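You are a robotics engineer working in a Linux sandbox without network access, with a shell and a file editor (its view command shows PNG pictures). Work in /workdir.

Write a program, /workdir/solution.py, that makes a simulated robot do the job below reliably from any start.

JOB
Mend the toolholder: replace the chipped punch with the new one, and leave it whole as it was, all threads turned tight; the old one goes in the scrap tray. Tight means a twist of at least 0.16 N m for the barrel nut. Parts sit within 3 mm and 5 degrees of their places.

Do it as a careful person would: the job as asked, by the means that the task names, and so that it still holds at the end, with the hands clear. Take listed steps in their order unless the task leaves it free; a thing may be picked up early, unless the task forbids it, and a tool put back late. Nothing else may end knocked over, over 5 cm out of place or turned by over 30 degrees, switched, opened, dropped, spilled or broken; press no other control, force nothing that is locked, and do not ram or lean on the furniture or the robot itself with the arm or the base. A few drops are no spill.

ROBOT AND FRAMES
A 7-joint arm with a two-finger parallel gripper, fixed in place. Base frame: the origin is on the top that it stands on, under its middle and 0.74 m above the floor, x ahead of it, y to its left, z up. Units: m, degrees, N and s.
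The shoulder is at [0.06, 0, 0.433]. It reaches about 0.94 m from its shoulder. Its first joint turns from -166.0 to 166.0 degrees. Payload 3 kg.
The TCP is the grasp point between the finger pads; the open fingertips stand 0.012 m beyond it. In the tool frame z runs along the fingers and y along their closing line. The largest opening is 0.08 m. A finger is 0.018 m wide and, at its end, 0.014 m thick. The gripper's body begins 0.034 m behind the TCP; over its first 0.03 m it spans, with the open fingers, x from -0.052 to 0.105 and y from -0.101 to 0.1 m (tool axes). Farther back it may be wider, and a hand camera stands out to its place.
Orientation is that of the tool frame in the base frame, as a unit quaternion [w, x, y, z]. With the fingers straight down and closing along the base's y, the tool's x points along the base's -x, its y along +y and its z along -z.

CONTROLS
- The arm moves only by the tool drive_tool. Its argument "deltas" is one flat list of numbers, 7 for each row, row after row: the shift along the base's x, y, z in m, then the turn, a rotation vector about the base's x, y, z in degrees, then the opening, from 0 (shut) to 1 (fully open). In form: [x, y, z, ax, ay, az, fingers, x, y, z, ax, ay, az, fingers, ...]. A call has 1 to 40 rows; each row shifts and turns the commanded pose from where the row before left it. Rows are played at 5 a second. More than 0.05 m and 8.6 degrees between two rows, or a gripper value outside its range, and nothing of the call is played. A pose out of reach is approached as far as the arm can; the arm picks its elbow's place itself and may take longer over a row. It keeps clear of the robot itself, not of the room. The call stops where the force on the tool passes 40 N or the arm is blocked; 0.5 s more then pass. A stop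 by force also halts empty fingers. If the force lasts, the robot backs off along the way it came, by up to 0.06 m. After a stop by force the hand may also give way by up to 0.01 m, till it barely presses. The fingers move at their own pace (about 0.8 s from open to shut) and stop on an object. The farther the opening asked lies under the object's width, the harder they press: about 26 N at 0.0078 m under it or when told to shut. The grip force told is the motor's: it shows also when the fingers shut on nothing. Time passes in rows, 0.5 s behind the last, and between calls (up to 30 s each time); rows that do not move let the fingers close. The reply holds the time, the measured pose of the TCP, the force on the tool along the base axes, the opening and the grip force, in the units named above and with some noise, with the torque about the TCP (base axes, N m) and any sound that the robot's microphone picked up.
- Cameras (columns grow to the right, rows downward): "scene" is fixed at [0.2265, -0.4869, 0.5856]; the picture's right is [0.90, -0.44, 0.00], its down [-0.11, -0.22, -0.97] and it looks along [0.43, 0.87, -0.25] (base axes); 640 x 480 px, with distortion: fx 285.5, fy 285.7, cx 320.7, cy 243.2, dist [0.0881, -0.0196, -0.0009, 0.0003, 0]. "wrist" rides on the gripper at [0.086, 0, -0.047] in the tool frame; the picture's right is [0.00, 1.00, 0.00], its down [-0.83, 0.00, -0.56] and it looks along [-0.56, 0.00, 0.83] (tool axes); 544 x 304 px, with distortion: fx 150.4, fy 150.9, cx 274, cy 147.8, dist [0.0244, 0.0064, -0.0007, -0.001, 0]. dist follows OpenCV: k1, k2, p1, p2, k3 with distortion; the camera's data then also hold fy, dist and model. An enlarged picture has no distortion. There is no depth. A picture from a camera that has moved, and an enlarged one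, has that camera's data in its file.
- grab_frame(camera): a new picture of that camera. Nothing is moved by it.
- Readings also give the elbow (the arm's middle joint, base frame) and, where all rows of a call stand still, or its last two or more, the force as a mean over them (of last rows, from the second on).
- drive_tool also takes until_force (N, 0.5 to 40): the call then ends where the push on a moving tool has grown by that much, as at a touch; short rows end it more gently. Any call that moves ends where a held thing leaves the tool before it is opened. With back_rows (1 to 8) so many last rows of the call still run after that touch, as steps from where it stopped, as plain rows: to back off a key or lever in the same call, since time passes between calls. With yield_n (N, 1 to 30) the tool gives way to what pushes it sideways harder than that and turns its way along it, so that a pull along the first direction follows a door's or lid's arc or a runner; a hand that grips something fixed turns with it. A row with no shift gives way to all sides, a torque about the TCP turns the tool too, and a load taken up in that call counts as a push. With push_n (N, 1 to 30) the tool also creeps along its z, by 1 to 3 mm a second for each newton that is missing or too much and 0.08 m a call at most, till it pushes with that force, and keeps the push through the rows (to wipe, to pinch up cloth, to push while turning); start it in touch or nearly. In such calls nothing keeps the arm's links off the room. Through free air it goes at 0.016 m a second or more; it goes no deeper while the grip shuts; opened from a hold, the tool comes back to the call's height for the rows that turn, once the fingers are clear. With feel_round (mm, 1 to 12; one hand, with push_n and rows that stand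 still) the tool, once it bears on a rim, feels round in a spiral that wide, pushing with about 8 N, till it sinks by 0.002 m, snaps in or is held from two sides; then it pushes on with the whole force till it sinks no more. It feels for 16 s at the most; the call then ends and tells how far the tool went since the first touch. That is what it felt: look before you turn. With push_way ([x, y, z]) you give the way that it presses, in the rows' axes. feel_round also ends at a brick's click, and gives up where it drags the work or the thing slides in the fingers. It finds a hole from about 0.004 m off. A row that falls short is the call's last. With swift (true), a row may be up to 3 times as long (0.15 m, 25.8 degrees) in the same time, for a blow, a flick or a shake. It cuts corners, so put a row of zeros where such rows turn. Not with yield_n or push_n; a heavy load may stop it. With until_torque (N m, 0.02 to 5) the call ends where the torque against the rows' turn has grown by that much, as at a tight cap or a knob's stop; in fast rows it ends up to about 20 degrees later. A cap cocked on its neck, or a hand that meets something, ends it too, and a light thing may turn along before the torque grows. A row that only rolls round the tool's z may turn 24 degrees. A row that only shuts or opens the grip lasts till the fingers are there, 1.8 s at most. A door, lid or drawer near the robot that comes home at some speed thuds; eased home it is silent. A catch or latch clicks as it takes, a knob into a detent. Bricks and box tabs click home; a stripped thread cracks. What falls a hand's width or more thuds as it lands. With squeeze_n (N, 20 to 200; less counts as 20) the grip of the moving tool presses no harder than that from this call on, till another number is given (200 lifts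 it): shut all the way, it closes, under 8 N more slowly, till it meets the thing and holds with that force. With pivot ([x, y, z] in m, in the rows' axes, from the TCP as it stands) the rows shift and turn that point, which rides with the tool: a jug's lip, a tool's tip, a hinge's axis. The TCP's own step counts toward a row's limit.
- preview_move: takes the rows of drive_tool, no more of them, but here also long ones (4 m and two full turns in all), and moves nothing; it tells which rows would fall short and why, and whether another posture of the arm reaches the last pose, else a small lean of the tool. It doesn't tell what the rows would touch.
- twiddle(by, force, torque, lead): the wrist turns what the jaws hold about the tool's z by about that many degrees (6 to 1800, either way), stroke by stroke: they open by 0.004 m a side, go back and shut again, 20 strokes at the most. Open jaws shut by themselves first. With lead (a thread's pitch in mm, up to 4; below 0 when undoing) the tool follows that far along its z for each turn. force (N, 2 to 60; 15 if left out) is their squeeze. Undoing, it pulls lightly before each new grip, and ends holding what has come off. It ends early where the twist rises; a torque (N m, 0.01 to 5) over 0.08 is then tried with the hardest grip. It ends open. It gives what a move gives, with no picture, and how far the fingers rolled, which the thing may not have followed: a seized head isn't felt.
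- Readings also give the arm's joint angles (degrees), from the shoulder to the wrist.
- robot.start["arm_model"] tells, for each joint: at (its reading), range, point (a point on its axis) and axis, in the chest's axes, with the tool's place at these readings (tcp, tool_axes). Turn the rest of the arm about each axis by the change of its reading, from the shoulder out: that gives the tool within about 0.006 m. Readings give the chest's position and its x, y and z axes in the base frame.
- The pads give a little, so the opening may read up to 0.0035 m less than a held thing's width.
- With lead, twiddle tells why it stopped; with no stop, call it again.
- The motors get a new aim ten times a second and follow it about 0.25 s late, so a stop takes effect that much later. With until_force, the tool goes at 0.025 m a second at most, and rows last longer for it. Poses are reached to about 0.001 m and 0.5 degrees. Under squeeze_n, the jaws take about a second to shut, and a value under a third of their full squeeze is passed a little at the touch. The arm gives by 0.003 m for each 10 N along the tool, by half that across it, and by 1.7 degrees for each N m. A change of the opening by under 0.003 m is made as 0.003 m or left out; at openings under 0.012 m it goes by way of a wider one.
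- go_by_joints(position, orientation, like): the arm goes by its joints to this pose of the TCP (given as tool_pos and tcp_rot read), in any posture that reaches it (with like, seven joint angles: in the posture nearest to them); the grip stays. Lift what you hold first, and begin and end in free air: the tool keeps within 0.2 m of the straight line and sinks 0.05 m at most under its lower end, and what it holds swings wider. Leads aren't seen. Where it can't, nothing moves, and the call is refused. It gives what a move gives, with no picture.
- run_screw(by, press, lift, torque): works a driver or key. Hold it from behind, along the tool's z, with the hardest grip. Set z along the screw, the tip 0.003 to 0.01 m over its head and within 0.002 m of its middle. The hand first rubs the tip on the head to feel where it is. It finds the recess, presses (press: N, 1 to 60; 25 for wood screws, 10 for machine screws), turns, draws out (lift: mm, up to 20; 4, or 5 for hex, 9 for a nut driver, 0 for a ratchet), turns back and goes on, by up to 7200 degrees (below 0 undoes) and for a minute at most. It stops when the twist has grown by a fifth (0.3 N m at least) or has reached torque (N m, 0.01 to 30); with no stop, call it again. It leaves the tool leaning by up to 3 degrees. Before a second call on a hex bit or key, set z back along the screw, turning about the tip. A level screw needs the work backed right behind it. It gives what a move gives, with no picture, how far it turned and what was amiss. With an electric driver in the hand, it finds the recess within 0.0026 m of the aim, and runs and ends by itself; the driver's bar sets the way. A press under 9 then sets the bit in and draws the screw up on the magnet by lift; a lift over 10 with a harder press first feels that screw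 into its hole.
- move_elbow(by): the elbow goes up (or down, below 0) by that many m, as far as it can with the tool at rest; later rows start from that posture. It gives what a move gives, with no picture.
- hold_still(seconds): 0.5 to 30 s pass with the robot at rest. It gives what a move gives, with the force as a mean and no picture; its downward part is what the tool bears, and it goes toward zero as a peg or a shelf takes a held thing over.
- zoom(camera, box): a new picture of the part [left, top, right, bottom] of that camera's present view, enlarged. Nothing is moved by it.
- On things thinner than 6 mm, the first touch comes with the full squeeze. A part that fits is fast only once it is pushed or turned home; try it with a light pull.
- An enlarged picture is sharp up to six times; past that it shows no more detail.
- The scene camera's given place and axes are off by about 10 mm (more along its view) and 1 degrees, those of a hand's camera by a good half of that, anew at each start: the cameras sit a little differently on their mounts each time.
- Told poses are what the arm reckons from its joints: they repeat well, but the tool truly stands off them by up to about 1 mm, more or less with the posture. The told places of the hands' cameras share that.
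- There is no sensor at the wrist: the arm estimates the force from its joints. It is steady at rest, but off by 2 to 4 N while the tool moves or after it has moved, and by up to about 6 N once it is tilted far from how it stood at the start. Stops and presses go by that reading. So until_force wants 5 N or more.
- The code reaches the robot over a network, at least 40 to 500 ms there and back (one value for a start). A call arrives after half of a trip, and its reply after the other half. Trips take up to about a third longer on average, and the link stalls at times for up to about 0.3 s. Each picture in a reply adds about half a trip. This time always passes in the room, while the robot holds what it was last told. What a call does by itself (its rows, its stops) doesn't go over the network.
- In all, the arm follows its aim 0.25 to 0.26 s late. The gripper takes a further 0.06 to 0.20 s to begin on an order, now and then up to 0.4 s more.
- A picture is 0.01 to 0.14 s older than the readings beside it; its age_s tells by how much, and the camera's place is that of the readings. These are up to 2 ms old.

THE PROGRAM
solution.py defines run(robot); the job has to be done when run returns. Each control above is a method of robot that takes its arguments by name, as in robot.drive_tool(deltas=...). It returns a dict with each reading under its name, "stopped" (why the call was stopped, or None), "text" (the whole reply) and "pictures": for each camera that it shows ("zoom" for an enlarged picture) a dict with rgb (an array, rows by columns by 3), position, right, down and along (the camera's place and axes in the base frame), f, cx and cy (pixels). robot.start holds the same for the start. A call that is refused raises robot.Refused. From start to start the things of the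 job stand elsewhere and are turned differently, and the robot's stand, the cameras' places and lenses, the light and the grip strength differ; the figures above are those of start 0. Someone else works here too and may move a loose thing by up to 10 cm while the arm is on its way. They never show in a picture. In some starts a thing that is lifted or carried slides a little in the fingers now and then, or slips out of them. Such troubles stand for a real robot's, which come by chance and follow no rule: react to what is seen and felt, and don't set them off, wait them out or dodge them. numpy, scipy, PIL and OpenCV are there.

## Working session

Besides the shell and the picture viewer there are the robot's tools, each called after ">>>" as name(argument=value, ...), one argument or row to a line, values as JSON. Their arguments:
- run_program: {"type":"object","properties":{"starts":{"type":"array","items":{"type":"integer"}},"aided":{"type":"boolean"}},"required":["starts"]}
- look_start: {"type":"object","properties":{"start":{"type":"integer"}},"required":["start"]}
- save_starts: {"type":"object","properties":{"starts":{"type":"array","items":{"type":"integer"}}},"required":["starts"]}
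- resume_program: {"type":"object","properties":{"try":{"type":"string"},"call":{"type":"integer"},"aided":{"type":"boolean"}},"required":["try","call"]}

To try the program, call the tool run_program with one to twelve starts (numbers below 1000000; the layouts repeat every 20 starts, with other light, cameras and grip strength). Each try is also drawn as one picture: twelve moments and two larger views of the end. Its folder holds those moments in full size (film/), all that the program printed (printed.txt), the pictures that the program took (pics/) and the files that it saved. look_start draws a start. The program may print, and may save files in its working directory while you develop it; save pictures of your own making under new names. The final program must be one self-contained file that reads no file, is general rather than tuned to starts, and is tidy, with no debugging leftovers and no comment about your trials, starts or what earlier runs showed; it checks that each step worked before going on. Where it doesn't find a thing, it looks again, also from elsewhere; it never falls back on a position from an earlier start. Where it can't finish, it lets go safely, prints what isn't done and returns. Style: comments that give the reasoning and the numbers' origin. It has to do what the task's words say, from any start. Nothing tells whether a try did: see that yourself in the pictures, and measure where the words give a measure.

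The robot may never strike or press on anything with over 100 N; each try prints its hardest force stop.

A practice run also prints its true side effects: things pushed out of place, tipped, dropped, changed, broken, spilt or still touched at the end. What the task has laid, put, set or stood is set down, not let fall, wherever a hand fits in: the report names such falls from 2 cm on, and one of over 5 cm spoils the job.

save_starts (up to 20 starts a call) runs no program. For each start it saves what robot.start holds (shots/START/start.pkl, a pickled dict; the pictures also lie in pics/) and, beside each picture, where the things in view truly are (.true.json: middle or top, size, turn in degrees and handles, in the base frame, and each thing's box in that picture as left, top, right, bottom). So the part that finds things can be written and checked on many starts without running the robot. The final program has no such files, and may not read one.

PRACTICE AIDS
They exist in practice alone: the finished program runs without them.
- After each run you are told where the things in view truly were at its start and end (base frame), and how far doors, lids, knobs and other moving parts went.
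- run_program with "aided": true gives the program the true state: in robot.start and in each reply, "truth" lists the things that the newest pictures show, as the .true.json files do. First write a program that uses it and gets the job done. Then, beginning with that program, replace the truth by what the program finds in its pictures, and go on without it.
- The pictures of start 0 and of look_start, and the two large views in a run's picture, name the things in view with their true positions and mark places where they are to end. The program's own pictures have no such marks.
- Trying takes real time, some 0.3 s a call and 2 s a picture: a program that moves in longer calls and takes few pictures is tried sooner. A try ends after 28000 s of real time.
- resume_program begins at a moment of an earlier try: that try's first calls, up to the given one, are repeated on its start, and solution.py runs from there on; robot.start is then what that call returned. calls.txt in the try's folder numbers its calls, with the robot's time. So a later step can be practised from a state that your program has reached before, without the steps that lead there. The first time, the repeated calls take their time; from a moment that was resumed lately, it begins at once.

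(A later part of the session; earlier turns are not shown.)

```bash
cd /workdir && ls && wc -l dev/*.py && cat build.sh && cat dev/a_core.py
```

```text
build.sh
dev
mont.py
pics
runs
shots
solution.py
start0
  289 dev/a_core.py
  120 dev/b2_fit.py
  180 dev/b_vision.py
  151 dev/c_things.py
  458 dev/d_job.py
   16 dev/e1.py
   21 dev/e2.py
   32 dev/e3.py
   65 dev/e4.py
   21 dev/e5.py
   71 dev/e6.py
   20 dev/e7.py
   14 dev/e8.py
   21 dev/e9.py
   29 dev/kin.py
   47 dev/lib0.py
   38 dev/off.py
   39 dev/rec.py
 1632 total
cd /workdir; cat dev/a_core.py dev/b_vision.py dev/b2_fit.py dev/c_things.py dev/d_job.py dev/rec.py > solution.py; python3 -m pyflakes solution.py 2>/dev/null | head; python3 -c "import ast;ast.parse(open('solution.py').read())"
import numpy as np
import cv2
from scipy import ndimage, optimize
from scipy.spatial.transform import Rotation

MM = 0.001
UP = np.array([0.0, 0.0, 1.0])
FULL_GAP = 0.08


class Trouble(Exception):
    """A step did not work out and its retries are used up."""


def unit(v):
    return v / np.linalg.norm(v, axis=-1, keepdims=True)


def heading(degrees):
    return np.array([np.cos(np.radians(degrees)), np.sin(np.radians(degrees)), 0.0])


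def bearing(v):
    return float(np.degrees(np.arctan2(v[1], v[0])))


def wrap(degrees):
    return (degrees + 180.0) % 360.0 - 180.0


def at_height(p, z):
    return np.array([p[0], p[1], z])


def attitude(yaw, tilt=0.0):
    """Tool axes. The hand camera looks towards `yaw`; a positive tilt, about the
    closing line, raises the camera's side and points the fingers to yaw + 180."""
    ahead, s, c = heading(yaw), np.sin(np.radians(tilt)), np.cos(np.radians(tilt))
    return np.column_stack([-c * ahead + s * UP, heading(yaw + 90), -s * ahead - c * UP])


# ---------------------------------------------------------------- kinematics and room

class Kinematics:
    """The arm as robot.start["arm_model"] describes it."""

    def __init__(self, start):
        model, chest = start["arm_model"], np.array(start["chest position"])
        self.at = np.array(model["at"])
        self.low, self.high = np.array(model["range"]).T
        self.points = np.array(model["point"]) + chest
        self.axes = unit(np.array(model["axis"]))
        self.tcp = np.array(model["tcp"]) + chest
        self.tool = np.array(model["tool_axes"]).T
        self.shoulder = self.points[1]

    def forward(self, q):
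        turns = Rotation.from_rotvec(self.axes * np.radians(q - self.at)[:, None]).as_matrix()
        R, t, points, axes = np.eye(3), np.zeros(3), [], []
        for turn, point, axis in zip(turns, self.points, self.axes):
            points.append(R @ point + t)
            axes.append(R @ axis)
            t, R = t + R @ (point - turn @ point), R @ turn
        return R @ self.tcp + t, R @ self.tool, np.array(points), np.array(axes)

    def solve(self, p, R, q, rounds=25):
        """Joint angles near q for a pose, and how many degrees they keep from the
        limits (negative if the pose is out of reach)."""
        middle, half = (self.high + self.low) / 2, (self.high - self.low) / 2
        for k in range(rounds):
            p1, R1, points, axes = self.forward(q)
            miss = np.r_[p - p1, 0.3 * Rotation.from_matrix(R @ R1.T).as_rotvec()]
            if k and np.linalg.norm(miss) < 0.5 * MM:
                return q, float(np.min(half - np.abs(q - middle)))
            J = np.r_[np.cross(axes, p1 - points).T, 0.3 * axes.T]
            inverse = J.T @ np.linalg.inv(J @ J.T + 1e-4 * np.eye(6))
            away = -((q - middle) / half) ** 7 * (k < rounds - 6)
            step = inverse @ miss + (np.eye(7) - inverse @ J) @ away
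            q = np.clip(q + np.degrees(step * min(1.0, 0.4 / np.abs(step).max())), self.low, self.high)
        return q, -1.0

    def azimuth(self, p):
        return bearing(p - self.shoulder)

    def posture(self, p, yaw, tilt):
        """The usual elbow-up posture for a pose, reached from the hand pointing down nearby."""
        az = self.azimuth(p)
        q = np.array([az, 40.0, 0.0, 110.0, 0.0, 35.0, 0.0])
        near = at_height(self.shoulder + 0.6 * heading(az), p[2])
        for turned, tilted, out in ((0.5, 0, 0), (1, 0, 0), (1, 0.5, 0), (1, 1, 0.5), (1, 1, 1)):
            q, margin = self.solve(near + out * (p - near), attitude(az + turned * (yaw - az), tilted * tilt), q)
        return q, margin


def hand_boxes(gap):
    """The hand as boxes (middle, half size) in tool axes: the stated measures, with the
    body split into palm, side box and camera as the scene camera shows them."""
    g = gap / 2
    spans = [(-0.009, 0.009, g, g + 0.014, -0.006, 0.012), (-0.009, 0.009, -g - 0.014, -g, -0.006, 0.012),
             (-0.011, 0.011, g + 0.008, g + 0.027, -0.034, -0.006), (-0.011, 0.011, -g - 0.027, -g - 0.008, -0.034, -0.006),
             (-0.020, 0.020, -0.102, 0.102, -0.055, -0.034), (-0.030, 0.030, -0.104, 0.104, -0.145, -0.055),
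             (-0.056, -0.028, -0.025, 0.025, -0.090, -0.046), (0.070, 0.096, -0.016, 0.016, -0.072, -0.034),
             (0.090, 0.106, -0.016, 0.016, -0.072, -0.044), (0.025, 0.080, -0.008, 0.008, -0.105, -0.060),
             (-0.048, 0.048, -0.048, 0.048, -0.310, -0.105)]
    spans = np.array(spans).reshape(-1, 3, 2)
    return spans.mean(2), (spans[:, :, 1] - spans[:, :, 0]) / 2


CORNERS = np.array([[x, y, z] for x in (-1, 1) for y in (-1, 1) for z in (-1, 1)], float)


def box_points(middle, yaw, length, width, heights):
    """Points on a level rectangle's outline, 8 mm apart, at these heights."""
    u, v = heading(yaw), heading(yaw + 90)
    ring = [a * u + b * v for a in np.linspace(-length / 2, length / 2, int(length / 0.008) + 2) for b in (-width / 2, width / 2)]
    ring += [a * u + b * v for b in np.linspace(-width / 2, width / 2, int(width / 0.008) + 2) for a in (-length / 2, length / 2)]
    return np.array([at_height(middle + r, z) for r in ring for z in heights])


def rod_points(foot, axis, radius, length):
    side = unit(np.cross(axis, [0.6, 0.8, 0.01]))
    other = np.cross(axis, side)
    return np.array([foot + h * axis + radius * (np.cos(a) * side + np.sin(a) * other)
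                     for h in np.linspace(0, length, int(length / 0.01) + 2) for a in np.arange(12) * np.pi / 6])


class Room:
    """What stands on the bench, each thing as points on its surface."""

    def __init__(self, kinematics):
        self.kinematics = kinematics
        self.things = {}

    def points(self, skip=()):
        return np.vstack([np.full((1, 3), 9.0)] + [v for k, v in self.things.items() if k not in skip])

    def clearance(self, p, R, gap, skip=(), q=None):
        """Least distance from the hand (with q also the forearm) to the things and the bench."""
        middles, halves = hand_boxes(gap)
        points = self.points(skip)
        local = (points[np.linalg.norm(points - p, axis=1) < 0.4] - p) @ R
        least = 0.1
        if len(local):
            outside = np.abs(local[:, None] - middles) - halves
            least = min(least, np.min(np.linalg.norm(np.maximum(outside, 0), axis=2) + np.minimum(outside.max(2), 0)))
        # The bench's height is known better than the things' places: 8 mm less will do.
        least = min(least, np.min(((middles[:, None] + halves[:, None] * CORNERS) @ R[2])[2:]) + p[2] + 0.008)
        if q is not None:
            joints = self.kinematics.forward(q)[2]
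            for share in np.linspace(0, 1, 5):
                link = joints[3] + share * (joints[4] - joints[3])
                least = min(least, np.linalg.norm(points - link, axis=1).min() - 0.08, link[2] - 0.08)
        return float(least)


# ---------------------------------------------------------------- moving

class Hand:
    """Moves the tool. Rows add to the commanded pose, which is not told, so it is reckoned
    here (aim) beside the pose that is wanted (goal, yaw, tilt)."""

    def __init__(self, robot):
        self.robot = robot
        self.kinematics = Kinematics(robot.start)
        self.room = Room(self.kinematics)
        self.read(robot.start)
        self.opening = min(self.gap, FULL_GAP)
        self.yaw = self.kinematics.azimuth(self.p) - self.q[6]
        self.stay()

    def read(self, reply):
        w, x, y, z = reply["tcp_rot"]
        self.reply = reply
        self.p, self.R = np.array(reply["tool_pos"]), Rotation.from_quat([x, y, z, w]).as_matrix()
        self.gap, self.q = reply["finger_gap"], np.array(reply["joint angles"])
        self.force, self.moment = np.array(reply["wrist_force"]), np.array(reply["moment"])
        self.stopped = reply["stopped"]

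    def stay(self, near_yaw=None):
        """Takes the measured pose for both the commanded and the wanted one."""
        near_yaw = self.yaw if near_yaw is None else near_yaw
        self.yaw = near_yaw + wrap(bearing(self.R[:, 1]) - 90 - near_yaw)
        self.tilt = float(np.degrees(np.arctan2(self.R[2, 0], -self.R[2, 2])))
        self.goal, self.aim, self.aim_R = self.p.copy(), self.p.copy(), self.R.copy()

    def play(self, poses, free=True, **options):
        """Runs through poses (place, yaw, tilt, opening), one a row. False if it was stopped.
        In free air the next call makes up for what this one missed; in touch it must not."""
        for first in range(0, len(poses), 40):
            batch = poses[first:first + 40]
            rows, p, R = [], self.aim, self.aim_R
            for p1, yaw, tilt, opening in batch:
                R1 = attitude(yaw, tilt)
                rows += [*(p1 - p), *Rotation.from_matrix(R1 @ R.T).as_rotvec(degrees=True), opening / FULL_GAP]
                p, R = p1, R1
            self.read(self.robot.drive_tool(deltas=[float(v) for v in rows], **options))
            self.opening = batch[-1][3]
            if self.stopped:
                self.stay(min(batch, key=lambda row: np.linalg.norm(row[0] - self.p)
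                              + np.linalg.norm(attitude(*row[1:3]) - self.R))[1])
                return False
            self.goal, self.yaw, self.tilt, _ = batch[-1]
            gain = 0.8 * free
            self.aim = p + gain * (self.p - p)
            self.aim_R = Rotation.from_rotvec(gain * Rotation.from_matrix(self.R @ R.T).as_rotvec()).as_matrix() @ R
        return True

    def leg(self, start, end, step=0.035, opening=None):
        """Rows for a straight leg between (place, yaw, tilt) poses, easing in and out."""
        a, b = np.r_[start[0], start[1:]], np.r_[end[0], end[1:]]
        need = max(np.linalg.norm((b - a)[:3]) / step, np.hypot(*(b - a)[3:]) / 7.5)
        speeds = np.ones(int(np.ceil(need))) if need <= 2 else np.r_[0.35, 0.7, np.ones(int(np.ceil(need - 2))), 0.7, 0.35]
        shares = np.cumsum(speeds) / speeds.sum() if len(speeds) else [1.0]
        opening = self.opening if opening is None else opening
        return [(v[:3], v[3], v[4], opening) for v in (a + s * (b - a) for s in shares)]

    def pose(self):
        return self.goal, self.yaw, self.tilt

    def move(self, p=None, yaw=None, tilt=None, opening=None, step=0.035, **options):
        end = (self.goal if p is None else p, self.yaw if yaw is None else yaw, self.tilt if tilt is None else tilt)
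        return self.play(self.leg(self.pose(), end, step, opening), **options)

    def fingers(self, opening, **options):
        return self.play([(*self.pose(), opening)], **options)

    def route_margin(self, stops, gap):
        """Least clearance along a route, or -1 where the joints would not follow it."""
        q, least = self.q, 0.1
        for start, end in zip(stops, stops[1:]):
            for p, yaw, tilt, _ in self.leg(start, end)[::2] + [(*end, 0)]:
                R = attitude(yaw, tilt)
                q, margin = self.kinematics.solve(p, R, q)
                if margin < 2:
                    return -1.0
                least = min(least, self.room.clearance(p, R, gap, q=q))
        return least

    def travel(self, p, yaw, tilt, height, opening=None):
        """Straight up to the height, across while turning, and straight down to the pose.
        Where that comes too near something, the turn is made higher or nearer the robot."""
        height = max(height, p[2])
        start, end = (at_height(self.goal, max(height, self.goal[2])), self.yaw, self.tilt), (at_height(p, height), yaw, tilt)
        gap = self.gap if opening is None else opening
        middle = (start[0] + end[0]) / 2
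        vias = [middle, start[0], end[0], at_height(middle, 0.30), at_height(middle, 0.38)]
        vias.insert(3, middle - 0.1 * heading(self.kinematics.azimuth(middle)) + 0.05 * UP)
        routes = [[start, end]] + [[start, (v, *start[1:]), (v, *end[1:]), end] for v in vias]
        best, chosen = -2.0, None
        for route in routes:
            margin = self.route_margin(route, gap)
            if margin > best + 0.003:
                best, chosen = margin, route
            if margin > 0.02:
                break
        if best < 0.003:
            raise Trouble("no free way for the hand")
        stops = [self.pose()] + chosen + [(p, yaw, tilt)]
        rows = []
        for k, (a, b) in enumerate(zip(stops, stops[1:])):
            if np.linalg.norm(a[0] - b[0]) > 1e-5 or a[1:] != b[1:] or k == len(stops) - 2:
                rows += self.leg(a, b, opening=opening if k else None)
        if not self.play(rows):
            raise Trouble("the arm was stopped on its way (%s)" % self.stopped)

    def best_attitude(self, places, tilts, gap, skip=(), liked=None, yaws=None):
        """The (yaw, tilt) that leaves most room at all these places of the TCP (a list, or a
        function of yaw and tilt), is well within the joints' reach and near the liked yaw.
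        Returns (clearance, yaw, tilt), or None."""
        options = []
        for rank, tilt in enumerate(tilts):
            for turn in (np.arange(0, 360, 10) if yaws is None else yaws):
                spots = places(turn, tilt) if callable(places) else places
                room = min(self.room.clearance(p, attitude(turn, tilt), gap, skip) for p in spots)
                # The last joint's range is centred 45 degrees from the arm's azimuth.
                az = self.kinematics.azimuth(spots[0])
                yaw = az + 45 + wrap(turn - az - 45)
                for yaw in (yaw, yaw - 360):
                    if yaw > az - 160 and room > 0.002:
                        off = abs(yaw - (az + 45 if liked is None else liked))
                        options.append((min(room, 0.025) - 4e-5 * off - 0.004 * rank, room, yaw, tilt, spots))
        for _, room, yaw, tilt, spots in sorted(options, key=lambda o: -o[0]):
            for p in spots:
                q, margin = self.kinematics.posture(p, yaw, tilt)
                if margin < 12 or self.room.clearance(p, attitude(yaw, tilt), gap, skip, q) < min(room, 0.015) - 1e-6:
                    break
            else:
                return room, float(yaw), tilt
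        return None
```

```bash
cd /workdir && cat dev/b_vision.py dev/b2_fit.py
```

```text
# ---------------------------------------------------------------- seeing

FAINT = 0.12  # slope of View.ink per pixel that grain alone seldom reaches


class View:
    """One picture of the hand camera, colour balanced, with the pose it was taken from."""

    def __init__(self, picture, eye, tool):
        self.eye, (self.tool_p, self.tool_R, self.gap) = eye, tool
        self.told_p = np.array(picture["position"])
        self.told_R = Rotation.from_matrix(np.column_stack([picture[k] for k in ("right", "down", "along")])).as_matrix()
        self.focal = np.array([picture["f"], picture.get("fy", picture["f"])])
        self.centre = np.array([picture["cx"], picture["cy"]])
        self.dist = picture.get("dist")
        self.rgb = picture["rgb"].astype(np.float32) / eye.cast
        self.size = np.array(self.rgb.shape[1::-1])
        logs = np.log(cv2.GaussianBlur(self.rgb, (0, 0), 0.9) + 4)
        # Brightness and two ratios of colours; shade changes only the first.
        self.tone = np.dstack([logs[..., 1], logs[..., 0] - logs[..., 1], logs[..., 2] - logs[..., 1]])
        # Square roots of the colours have about the same grain in light and dark parts.
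        self.ink = cv2.GaussianBlur(np.sqrt(self.rgb + 4), (0, 0), 0.9)
        self.fields = {}

    def directions(self, blur):
        """Direction of the edges as (cos, sin) of twice the angle, fading where they are faint."""
        if blur not in self.fields:
            if blur:
                self.fields[blur] = cv2.GaussianBlur(self.directions(0), (0, 0), blur)
            else:
                gy, gx = np.gradient(self.ink, axis=(0, 1))
                xx, yy, xy = (gx * gx).sum(2), (gy * gy).sum(2), (gx * gy).sum(2)
                self.fields[blur] = np.dstack([xx - yy, 2 * xy]) / (xx + yy + (2 * FAINT) ** 2)[..., None]
        return self.fields[blur]

    def camera(self, mount=None):
        mount = self.eye.mount if mount is None else mount
        return self.told_p + self.told_R @ mount[:3], self.told_R @ Rotation.from_rotvec(mount[3:]).as_matrix()

    def project(self, points, mount=None):
        c, C = self.camera(mount)
        d = (points - c) @ C
        xy = np.clip(d[..., :2] / np.maximum(d[..., 2:], 1e-3), -4, 4)
        if self.dist is not None:
            k1, k2, p1, p2, _ = self.dist
            x, y, r2 = xy[..., 0], xy[..., 1], np.sum(xy * xy, -1)
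            grow = 1 + k1 * r2 + k2 * r2 * r2
            xy = np.stack([x * grow + 2 * p1 * x * y + p2 * (r2 + 2 * x * x), y * grow + p1 * (r2 + 2 * y * y) + 2 * p2 * x * y], -1)
        return self.centre + self.focal * xy

    def sees(self, points, margin=2):
        """Which points lie in the picture and not behind a finger."""
        uv = self.project(points)
        seen = np.all((uv > margin) & (uv < self.size - 1 - margin), -1)
        eye = (self.camera()[0] - self.tool_p) @ self.tool_R
        rays = (points - self.tool_p) @ self.tool_R - eye
        rays = np.where(np.abs(rays) < 1e-9, 1e-9, rays)
        for middle, half in list(zip(*hand_boxes(self.gap)))[:5]:
            a, b = ((middle + s * (half + self.eye.doubt) - eye) / rays for s in (-1, 1))
            enter, leave = np.minimum(a, b).max(-1), np.maximum(a, b).min(-1)
            seen &= ~((enter < leave) & (enter < 1) & (leave > 0))
        return seen

    def sample(self, image, uv):
        flat = uv.reshape(-1, 2).astype(np.float32)
        padded = np.resize(flat, (-(-len(flat) // 1000), 1000, 2))
        values = cv2.remap(image, padded, None, cv2.INTER_LINEAR, borderMode=cv2.BORDER_REPLICATE)
        return values.reshape(-1, *image.shape[2:])[:len(flat)].reshape(*uv.shape[:-1], *image.shape[2:])

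    def tones(self, points):
        """Tone at these points, NaN where they are not seen."""
        return np.where(self.sees(points)[..., None], self.sample(self.tone, self.project(points)), np.nan)


class Eye:
    """The hand camera: takes pictures and knows its colour cast and its error of mounting."""

    def __init__(self, robot, hand):
        self.robot, self.hand = robot, hand
        self.mount = np.zeros(6)
        self.doubt = 0.008
        # The first picture's lowest quarter shows walls, floor and fingers, all grey.
        picture = robot.start["pictures"]["wrist"]
        low = cv2.blur(picture["rgb"].astype(np.float32), (3, 3))[picture["rgb"].shape[0] * 3 // 4:].reshape(-1, 3)
        low = low[(low.max(1) < 245) & (low.min(1) > 40)]
        self.cast = np.median(low / low[:, 1:2], axis=0).astype(np.float32)
        self.first = View(picture, self, self.tool())

    def tool(self):
        return self.hand.p, self.hand.R, self.hand.gap

    def look(self, box=None):
        if box is None:
            return View(self.robot.grab_frame(camera="wrist")["pictures"]["wrist"], self, self.tool())
        return View(self.robot.zoom(camera="wrist", box=[int(v) for v in box])["pictures"]["zoom"], self, self.tool())

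    def look_at(self, points, border=0.006):
        """An enlarged picture that just holds these points."""
        first = self.first
        as_at_first = first.tool_p + ((np.array(points) - self.hand.p) @ self.hand.R) @ first.tool_R.T
        uv = first.project((as_at_first[:, None] + border * CORNERS).reshape(-1, 3))
        middle = (uv.max(0) + uv.min(0)) / 2
        half = first.size / 2 * np.clip(np.max(np.ptp(uv, axis=0) / first.size), 1 / 6, 0.98)
        middle = np.clip(middle, half, first.size - 1 - half)
        return self.look(np.r_[middle - half, middle + half])


# Colour classes, as ranges of log(R/G) and log(B/G). Typical values: mat (-0.07, 0.10),
# wood (0.20, -0.30), tray (0.95, -0.13), brass and yellow paint under -0.7 in blue.

def is_mat(tone):
    return (tone[..., 2] - tone[..., 1] > 0.09) & (tone[..., 2] > 0.035) & (tone[..., 0] > np.log(40))


def is_wood(tone):
    return (tone[..., 1] > 0.1) & (tone[..., 1] < 0.5) & (tone[..., 2] < -0.17) & (tone[..., 2] > -0.7)


def is_bare(tone):
    return is_mat(tone) | is_wood(tone)


def is_red(tone):
    return (tone[..., 1] > 0.55) & (tone[..., 2] > -0.45)


def is_yellowish(tone):
    return tone[..., 2] < -0.65


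def is_colourless(tone):
    return (np.abs(tone[..., 1]) < 0.25) & (np.abs(tone[..., 2]) < 0.35)


def is_white(tone):
    return (np.abs(tone[..., 1]) < 0.07) & (np.abs(tone[..., 2] - tone[..., 1]) < 0.08) & (tone[..., 0] > np.log(70))


def ground_grid(middle, half, cell, z=0.0):
    steps = np.arange(-half, half + cell / 2, cell)
    x, y = np.meshgrid(middle[0] + steps, middle[1] + steps, indexing="ij")
    return np.dstack([x, y, np.full_like(x, z)])


def share_of_views(views, points, test):
    """For each point: the share of the views that see it in which it passes the test."""
    tones = np.array([v.tones(points) for v in views])
    return test(tones).sum(0) / np.maximum(np.isfinite(tones[..., 0]).sum(0), 1)


def largest_patch(mask):
    labels, count = ndimage.label(mask)
    return labels == 1 + np.argmax(np.bincount(labels.ravel())[1:]) if count else mask


def peaks(score, spacing, count):
    """Indices of the highest local maxima, best first."""
    tops = np.argwhere((score == ndimage.maximum_filter(score, spacing)) & np.isfinite(score))
    return [tuple(k) for k in tops[np.argsort(-score[tuple(tops.T)], kind="stable")[:count]]]


def best_template(layer, grid, template, half, yaws):
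    """Where and how turned a template, a function of (along, across) that gives weights,
    fits a layer of the ground grid best. Returns (score, place, yaw)."""
    cell = grid[1, 0, 0] - grid[0, 0, 0]
    near = ground_grid((0, 0), cell * np.ceil(half / cell), cell)
    best = (-np.inf, None, None)
    for yaw in yaws:
        weights = template(near @ heading(yaw), near @ heading(yaw + 90))
        score = cv2.filter2D(layer.astype(np.float32), -1, weights.astype(np.float32), borderType=cv2.BORDER_CONSTANT)
        k = np.unravel_index(np.argmax(score), score.shape)
        if score[k] > best[0]:
            best = (float(score[k]), at_height(grid[k], 0), float(yaw))
    return best


def spread(mask):
    return mask / mask.sum()


class Shape:
    """A thing's edges, in mm: a turned profile of (radius, height) from the foot up, the rims
    of bores, and closed outlines through corners (x, y, z). Hidden corners of the profile
    show no edge."""

    def __init__(self, profile=(), rims=(), outlines=(), hidden=()):
        profile = np.array(profile, float).reshape(-1, 2) * MM
        self.rims = [tuple(v) for k, v in enumerate(profile) if k not in hidden] + [(r * MM, z * MM) for r, z in rims]
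        self.drums = [(min(a[0], b[0]), a[1], b[1]) for a, b in zip(profile, profile[1:]) if b[1] > a[1]]
        self.sides = [(a[0], a[1], b[1]) for a, b in zip(profile, profile[1:]) if b[1] > a[1] + MM and a[0] == b[0]]
        self.lines = [(a * MM, b * MM) for corners in outlines for a, b in zip(np.array(corners), np.roll(corners, 1, 0))]
        self.radius, self.height = profile.max(0) if len(profile) else (0.0, 0.0)

    def edges(self, eye, spacing):
        """Points and tangents of the edges that an eye at this place (own axes) can see."""
        points, tangents = [], []
        for r, z in self.rims:
            a = np.linspace(0, 2 * np.pi, max(16, int(2 * np.pi * r / spacing)), endpoint=False)
            points.append(np.column_stack([r * np.cos(a), r * np.sin(a), np.full_like(a, z)]))
            tangents.append(np.column_stack([-np.sin(a), np.cos(a), 0 * a]))
        lines = list(self.lines)
        for r, z0, z1 in self.sides:
            if np.hypot(*eye[:2]) > r:
                for sign in (-1, 1):
                    touch = r * heading(bearing(eye) + sign * np.degrees(np.arccos(r / np.hypot(*eye[:2]))))
                    lines.append((touch + z0 * UP, touch + z1 * UP))
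        for a, b in lines:
            count = max(1, int(np.linalg.norm(b - a) / spacing))
            points.append(a + (np.arange(count)[:, None] + 0.5) / count * (b - a))
            tangents.append(np.tile(unit(b - a), (count, 1)))
        points, tangents = np.vstack(points), np.vstack(tangents)
        rays = eye - points
        rays[np.abs(rays[:, 2]) < 1e-6, 2] = 1e-6
        nearest = -np.sum(points[:, :2] * rays[:, :2], 1) / np.sum(rays[:, :2] ** 2, 1)
        free = np.ones(len(points), bool)
        for r, z0, z1 in self.drums:
            a, b = ((z - points[:, 2]) / rays[:, 2] for z in (z0, z1))
            enter, leave = np.maximum(np.minimum(a, b), 0), np.maximum(a, b)
            closest = points[:, :2] + np.clip(nearest, enter, leave)[:, None] * rays[:, :2]
            bore = (np.linalg.norm(points[:, :2], axis=1) < r - MM) & (points[:, 2] > z1 - 1.3 * MM) & (rays[:, 2] > 0)
            free &= (leave - enter < 1e-4) | bore | (np.linalg.norm(closest, axis=1) > r - 0.05 * MM)
        return points[free], tangents[free]


def frame(axis=UP, yaw=0.0):
    """Axes of a thing whose own z lies along `axis`."""
    side = np.cross(axis, heading(yaw))
    side = unit(side) if np.linalg.norm(side) > 0.1 else heading(yaw + 90)
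    return np.column_stack([np.cross(side, axis), side, axis])


def visible_edges(view, shape, origin, axes, pixels=4.0, mount=None, screen=None):
    """Edge points (own axes) about so many pixels apart, and their normals in the picture."""
    eye = (view.camera(mount)[0] - origin) @ axes
    spacing = pixels * np.linalg.norm(eye - shape.height / 2 * UP) / view.focal[0]
    local, tangents = shape.edges(eye, spacing)
    points = origin + local @ axes.T
    along = view.project(points + 1e-4 * tangents @ axes.T, mount) - view.project(points, mount)
    keep = view.sees(points) & (np.linalg.norm(along, axis=1) > 1e-6)
    if screen is not None:
        keep &= ~screen(view, points)
    return local[keep], unit(along[keep])[:, ::-1] * [1, -1]


def edge_match(view, shape, origins, axes, blur=0.0, pixels=5.0, screen=None):
    """For neighbouring origins: how well the picture's edges run along the shape's, from 0
    for chance to 1. Direction counts, not contrast, so light and background matter little."""
    origins = np.atleast_2d(origins)
    local, normals = visible_edges(view, shape, origins.mean(0), axes, pixels, screen=screen)
    if len(local) < 12:
        return np.zeros(len(origins))
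    doubled = np.column_stack([normals[:, 0] ** 2 - normals[:, 1] ** 2, 2 * normals[:, 0] * normals[:, 1]])
    found = view.sample(view.directions(blur), view.project(origins[:, None] + local @ axes.T))
    return np.einsum("onk,nk->o", found, doubled) / len(local)


def fit_edges(sights, guess, leeway, reaches=(5, 3, 2), screen=None):
    """Least squares fit of shapes to pictures. A sight is (view, shape, place), where place
    gives origin, axes and camera mount for the parameters; leeway is their prior spread.
    Edges are sought within each of the reaches (pixels) in turn."""
    guess, leeway = np.array(guess, float), np.array(leeway, float)
    x = np.zeros(len(guess))
    for reach in reaches:
        steps = np.arange(-reach - 1.5, reach + 1.6, 0.5)
        pairs = []
        for view, shape, place in sights:
            origin, axes, mount = place(guess + x * leeway)
            local, normals = visible_edges(view, shape, origin, axes, 3.0, mount, screen)
            if len(local) < 4:
                continue
            uv = view.project(origin + local @ axes.T, mount)
            profile = view.sample(view.ink, uv[:, None] + steps[:, None] * normals[:, None])
            slope = np.linalg.norm(profile[:, 2:] - profile[:, :-2], axis=2)
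            left, mid, right = slope[:, :-2], slope[:, 1:-1], slope[:, 2:]
            worth = np.sqrt(mid) * np.exp(-(steps[2:-2] / reach) ** 2) * ((mid >= left) & (mid > right) & (mid > FAINT))
            k, rows = worth.argmax(1), np.arange(len(uv))
            left, mid, right, found = left[rows, k], mid[rows, k], right[rows, k], worth[rows, k] > 0
            shift = steps[2:-2][k] + 0.25 * (left - right) / np.minimum(left - 2 * mid + right, -1e-6)
            goal = np.sum(uv * normals, 1) + shift
            pairs.append((view, place, local[found], normals[found], goal[found], (mid / (mid + 2 * FAINT))[found]))
        if sum(len(p[2]) for p in pairs) < 12:
            return guess

        def misses(x):
            out = []
            for view, place, local, normals, goal, _ in pairs:
                origin, axes, mount = place(guess + x * leeway)
                out.append(np.sum(view.project(origin + local @ axes.T, mount) * normals, 1) - goal)
            return np.concatenate(out)

        # Neighbouring edge points err alike, so each counts only a tenth against the prior.
        trust = 0.1 * np.concatenate([p[5] for p in pairs])
        for _ in range(4):
            miss = misses(x)
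            J = np.column_stack([(misses(x + 1e-3 * e) - miss) / 1e-3 for e in np.eye(len(x))])
            weighted = J.T * (trust / (1 + (miss / (0.35 * reach)) ** 2))
            x = x - np.linalg.solve(weighted @ J + np.eye(len(x)), weighted @ miss + x)
    return guess + x * leeway
```

```bash
cd /workdir && cat dev/c_things.py
```

```text
# ---------------------------------------------------------------- the things

def chamfered(length, width, chamfer, z):
    a, b, c = length / 2, width / 2, chamfer
    return [(x, y, z) for x, y in [(a, b - c), (a - c, b), (c - a, b), (-a, b - c), (-a, c - b), (c - a, -b), (a - c, -b), (a, c - b)]]


# The kit's measures, in mm, taken from enlarged pictures.
PLATE = chamfered(103.2, 57, 5.8, 11.3)
WHOLE_HOLDER = Shape([(21, 11.3), (21, 31), (21, 87.4), (20.3, 88), (10, 88), (10, 96.8), (8.9, 98), (4.5, 98), (4.5, 108)],
                     rims=[(11.4, 88), (6.3, 97)], outlines=[PLATE], hidden=(4, 7, 8))
BLOCK = Shape(outlines=[chamfered(110, 56, 4, 22)])
TRAY = Shape(outlines=[chamfered(140, 85, 4, 28)])
# An A3 sheet that leans back; its own origin is the middle of its lower edge.
LEAFLET = Shape(outlines=[[(-210, 0, 2), (210, 0, 2), (210, 134, 265), (-210, 134, 265)]])


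PUNCH = [(9, 0), (9, 8), (6, 8), (6, 64), (4.5, 65.6), (4.5, 79), (3.7, 80)]
PUNCH_TIP = 0.111  # its height in the holder
BLOCK_FLOOR = 0.010  # height of the new punch's foot in its block
PITCH = 0.002
THREAD_TURN = 1080  # degrees from the thread's start to its end


class Part:
    """A turned part: its width where it is gripped, the height of its foot in the holder,
    how far above the foot the TCP grips, and the tilts of the hand that suit it."""

    def __init__(self, name, shape, colour, width, seat, grip, tilts):
        self.name, self.shape, self.colour, self.tilts = name, shape, colour, tilts
        self.width, self.seat, self.grip = width * MM, seat * MM, grip * MM
        self.opening = self.width + 0.016
        self.foot, self.axis, self.fitted = None, UP, False

    def outline(self, foot, axis, border=0.0):
        return rod_points(foot - border * axis, axis, self.shape.radius + border, self.shape.height + 2 * border)


def toolholder_parts():
    """The palm is 34 mm behind the TCP and the punch stands 58 mm out of the collar, so the
    low parts are gripped with the hand tilted. The nose is gripped just above its flange."""
    return [Part("barrel nut", Shape([(21, 0), (21, 56.4), (20.3, 57)], [(10.5, 56)]), is_colourless, 42, 31, 50, [0]),
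            Part("stripper nose", Shape([(14, 0), (14, 4.2), (13.3, 5), (10, 5), (10, 19.8), (8.9, 21)], [(6.3, 20)], hidden=(2,)),
                 is_yellowish, 20, 77, 18.5, [0]),
            Part("stripper spring", Shape([(13, 0), (13, 24)], [(6.5, 24)]), is_yellowish, 26, 53, 19, [45]),
            Part("punch collar", Shape([(15, 0), (15, 13.4), (14.4, 14)], [(6.25, 13.2)], hidden=(2,)), is_colourless, 30, 39, 16, [45]),
            Part("chipped punch", Shape(PUNCH[:5] + [(4.5, 76)], hidden=(2, 5)), is_colourless, 12, 31, 50, [60, 52, 45, 35]),
            Part("new punch", Shape(PUNCH, hidden=(2,)), is_yellowish, 12, 31, 56, [0, -15, 15, 30, 45])]


def flat(x):
    """Place of a thing that stands on the bench, from (x, y, yaw)."""
    return at_height(x, 0), frame(UP, x[2]), None


def find_leaflet(views, middle):
    """(x, y, yaw): bare bench before and beside a white slope that is as wide as the sheet."""
    def template(along, back):
        under = (np.abs(along) < 0.205) & (back > 0.005) & (back < 0.06)
        before = (np.abs(along) < 0.205) & (back < -0.005) & (back > -0.03)
        beside = (np.abs(np.abs(along) - 0.235) < 0.02) & (back > 0) & (back < 0.06)
        return 0.7 * spread(before) + 0.3 * spread(beside) - spread(under)

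    grid = ground_grid(middle, 0.55, 0.005)
    layer = share_of_views(views, grid, is_mat) + 0.5 * share_of_views(views, grid, is_wood) - share_of_views(views, grid, is_white)
    score, place, yaw = best_template(layer, grid, template, 0.27, range(0, 360, 4))
    # A perfect match scores 2.
    return fit_edges([(v, LEAFLET, flat) for v in views], [*place[:2], yaw], [0.01, 0.01, 3], (8, 5, 3)) if score > 0.9 else None


def behind_leaflet(leaflet, points, border=0.0):
    local = (points - at_height(leaflet, 0)) @ frame(UP, leaflet[2])
    return (np.abs(local[..., 0]) < 0.21 + border) & (local[..., 1] > -border)


def find_tray(views, middle, half):
    """(x, y, yaw) of a red box with the tray's measures, or None."""
    def template(along, across):
        beyond = np.maximum(np.abs(along) - 0.07, np.abs(across) - 0.0425)
        return spread(beyond < 0) - 0.5 * spread((beyond > 0) & (beyond < 0.015))

    grid = ground_grid(middle, half, 0.003, 0.028)
    score, place, yaw = best_template(share_of_views(views, grid, is_red), grid, template, 0.11, range(0, 180, 4))
    return fit_edges([(v, TRAY, flat) for v in views], [*place[:2], yaw], [0.004, 0.004, 3], (4, 3, 2)) if score > 0.5 else None


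def holder_candidates(views, grid, allowed):
    """Dark upright things, as (x, y, yaw), those most like the holder first."""
    tones = np.array([v.tones(grid + z * UP) for v in views for z in (0.035, 0.05, 0.065)])
    light = np.where(is_red(tones) | np.isnan(tones[..., 0]), np.log(150), tones[..., 0]).mean(0)
    found = []
    for k in peaks(np.where(allowed, -ndimage.gaussian_filter(light, 1.5), -np.inf), 11, 6):
        spots = ground_grid(grid[k], 0.016, 0.002).reshape(-1, 3)
        # Each view has its own best spot: the camera's mount is not yet known.
        matches = np.array([[edge_match(v, WHOLE_HOLDER, spots, frame(UP, yaw), 1.0, 3.0) for v in views] for yaw in range(0, 180, 6)])
        turn = int(np.argmax(matches.max(2).mean(1)))
        found.append((matches[turn].max(1).mean(), np.r_[spots[matches[turn].argmax(1)].mean(0)[:2], 6.0 * turn]))
    return [x for match, x in sorted(found, key=lambda f: -f[0]) if match > 0.3]


def calibrate(views, guess):
    """The holder's (x, y, yaw) and the camera's mount, from views of it with the hand turned
    differently: an error of the mount turns with the hand, the holder does not."""
    def place(x):
        return at_height(x, 0), frame(UP, x[2]), x[3:]

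    # The mount is off by about 6 mm and 0.6 degrees.
    prior, leeway = np.r_[guess, np.zeros(6)], np.array([0.01, 0.01, 4] + [0.005] * 3 + [0.011] * 3)
    spots = ground_grid(guess, 0.02, MM).reshape(-1, 3)
    seen = [v.project(spots[np.argmax(edge_match(v, WHOLE_HOLDER, spots, frame(UP, guess[2]), 2.0))] + 0.06 * UP) for v in views]

    def misses(x):
        pixels = [v.project(at_height(x, 0.06), x[3:]) - uv for v, uv in zip(views, seen)]
        return np.r_[np.ravel(pixels) / 3, (x - prior) / leeway]

    rough = optimize.least_squares(misses, prior, x_scale=leeway, loss="soft_l1").x
    x = fit_edges([(v, WHOLE_HOLDER, place) for v in views], rough, leeway, (14, 9, 6, 4, 3, 2))
    return x[:3], x[3:]


def block_of(views, foot):
    """(x, y, yaw) of the block whose hole, 24 mm from its middle, holds the new punch."""
    options = [np.r_[(foot + 0.024 * heading(yaw))[:2], yaw] for yaw in range(0, 360, 4)]
    return max(options, key=lambda x: sum(edge_match(v, BLOCK, *flat(x)[:2], 2.0)[0] for v in views))


def standing_candidates(views, part, grid, allowed):
    """Feet of upright things of the part's colour and shape, the best match first."""
    colour = np.mean([share_of_views(views, grid + share * part.shape.height * UP, part.colour) for share in (0.4, 0.65, 0.9)], 0)
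    cells = part.width / 3 / (grid[1, 0, 0] - grid[0, 0, 0])
    alone = ndimage.gaussian_filter(colour, cells) - ndimage.gaussian_filter(colour, 3 * cells)
    found = []
    for k in peaks(np.where(allowed, alone, -np.inf), 9, 8):
        spots = ground_grid(grid[k], 0.012, 0.001, grid[k][2]).reshape(-1, 3)
        match = np.mean([edge_match(v, part.shape, spots, np.eye(3), 1.0, 3.0) for v in views], 0)
        found.append((match.max() * (0.5 + 0.5 * colour[k]), spots[match.argmax()]))
    note("candidates", part.name, [(round(float(m), 2), f[:2].round(3)) for m, f in found])
    return [foot for match, foot in sorted(found, key=lambda f: -f[0]) if match > 0.2]


def likeness(view, part, foot, axis, screen=None):
    """How well edges and colour say that the part is there, 0 to 1."""
    body = foot + np.linspace(0.25, 0.85, 5)[:, None] * part.shape.height * axis
    across = unit(np.cross(axis, view.camera()[0] - foot))
    tones = view.tones(np.vstack([body + side * 0.33 * part.width * across for side in (-1, 1)]))
    # Bare steel mirrors its surroundings, so of a grey part it is only asked that it isn't yellow.
    fits = is_yellowish(tones) == (part.colour is is_yellowish)
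    colour = fits[np.isfinite(tones[:, 0])].mean() if np.isfinite(tones).any() else 0.0
    return float(edge_match(view, part.shape, foot, frame(axis), 0.7, 3.0, screen)[0] * min(1.0, 0.3 + colour))
```

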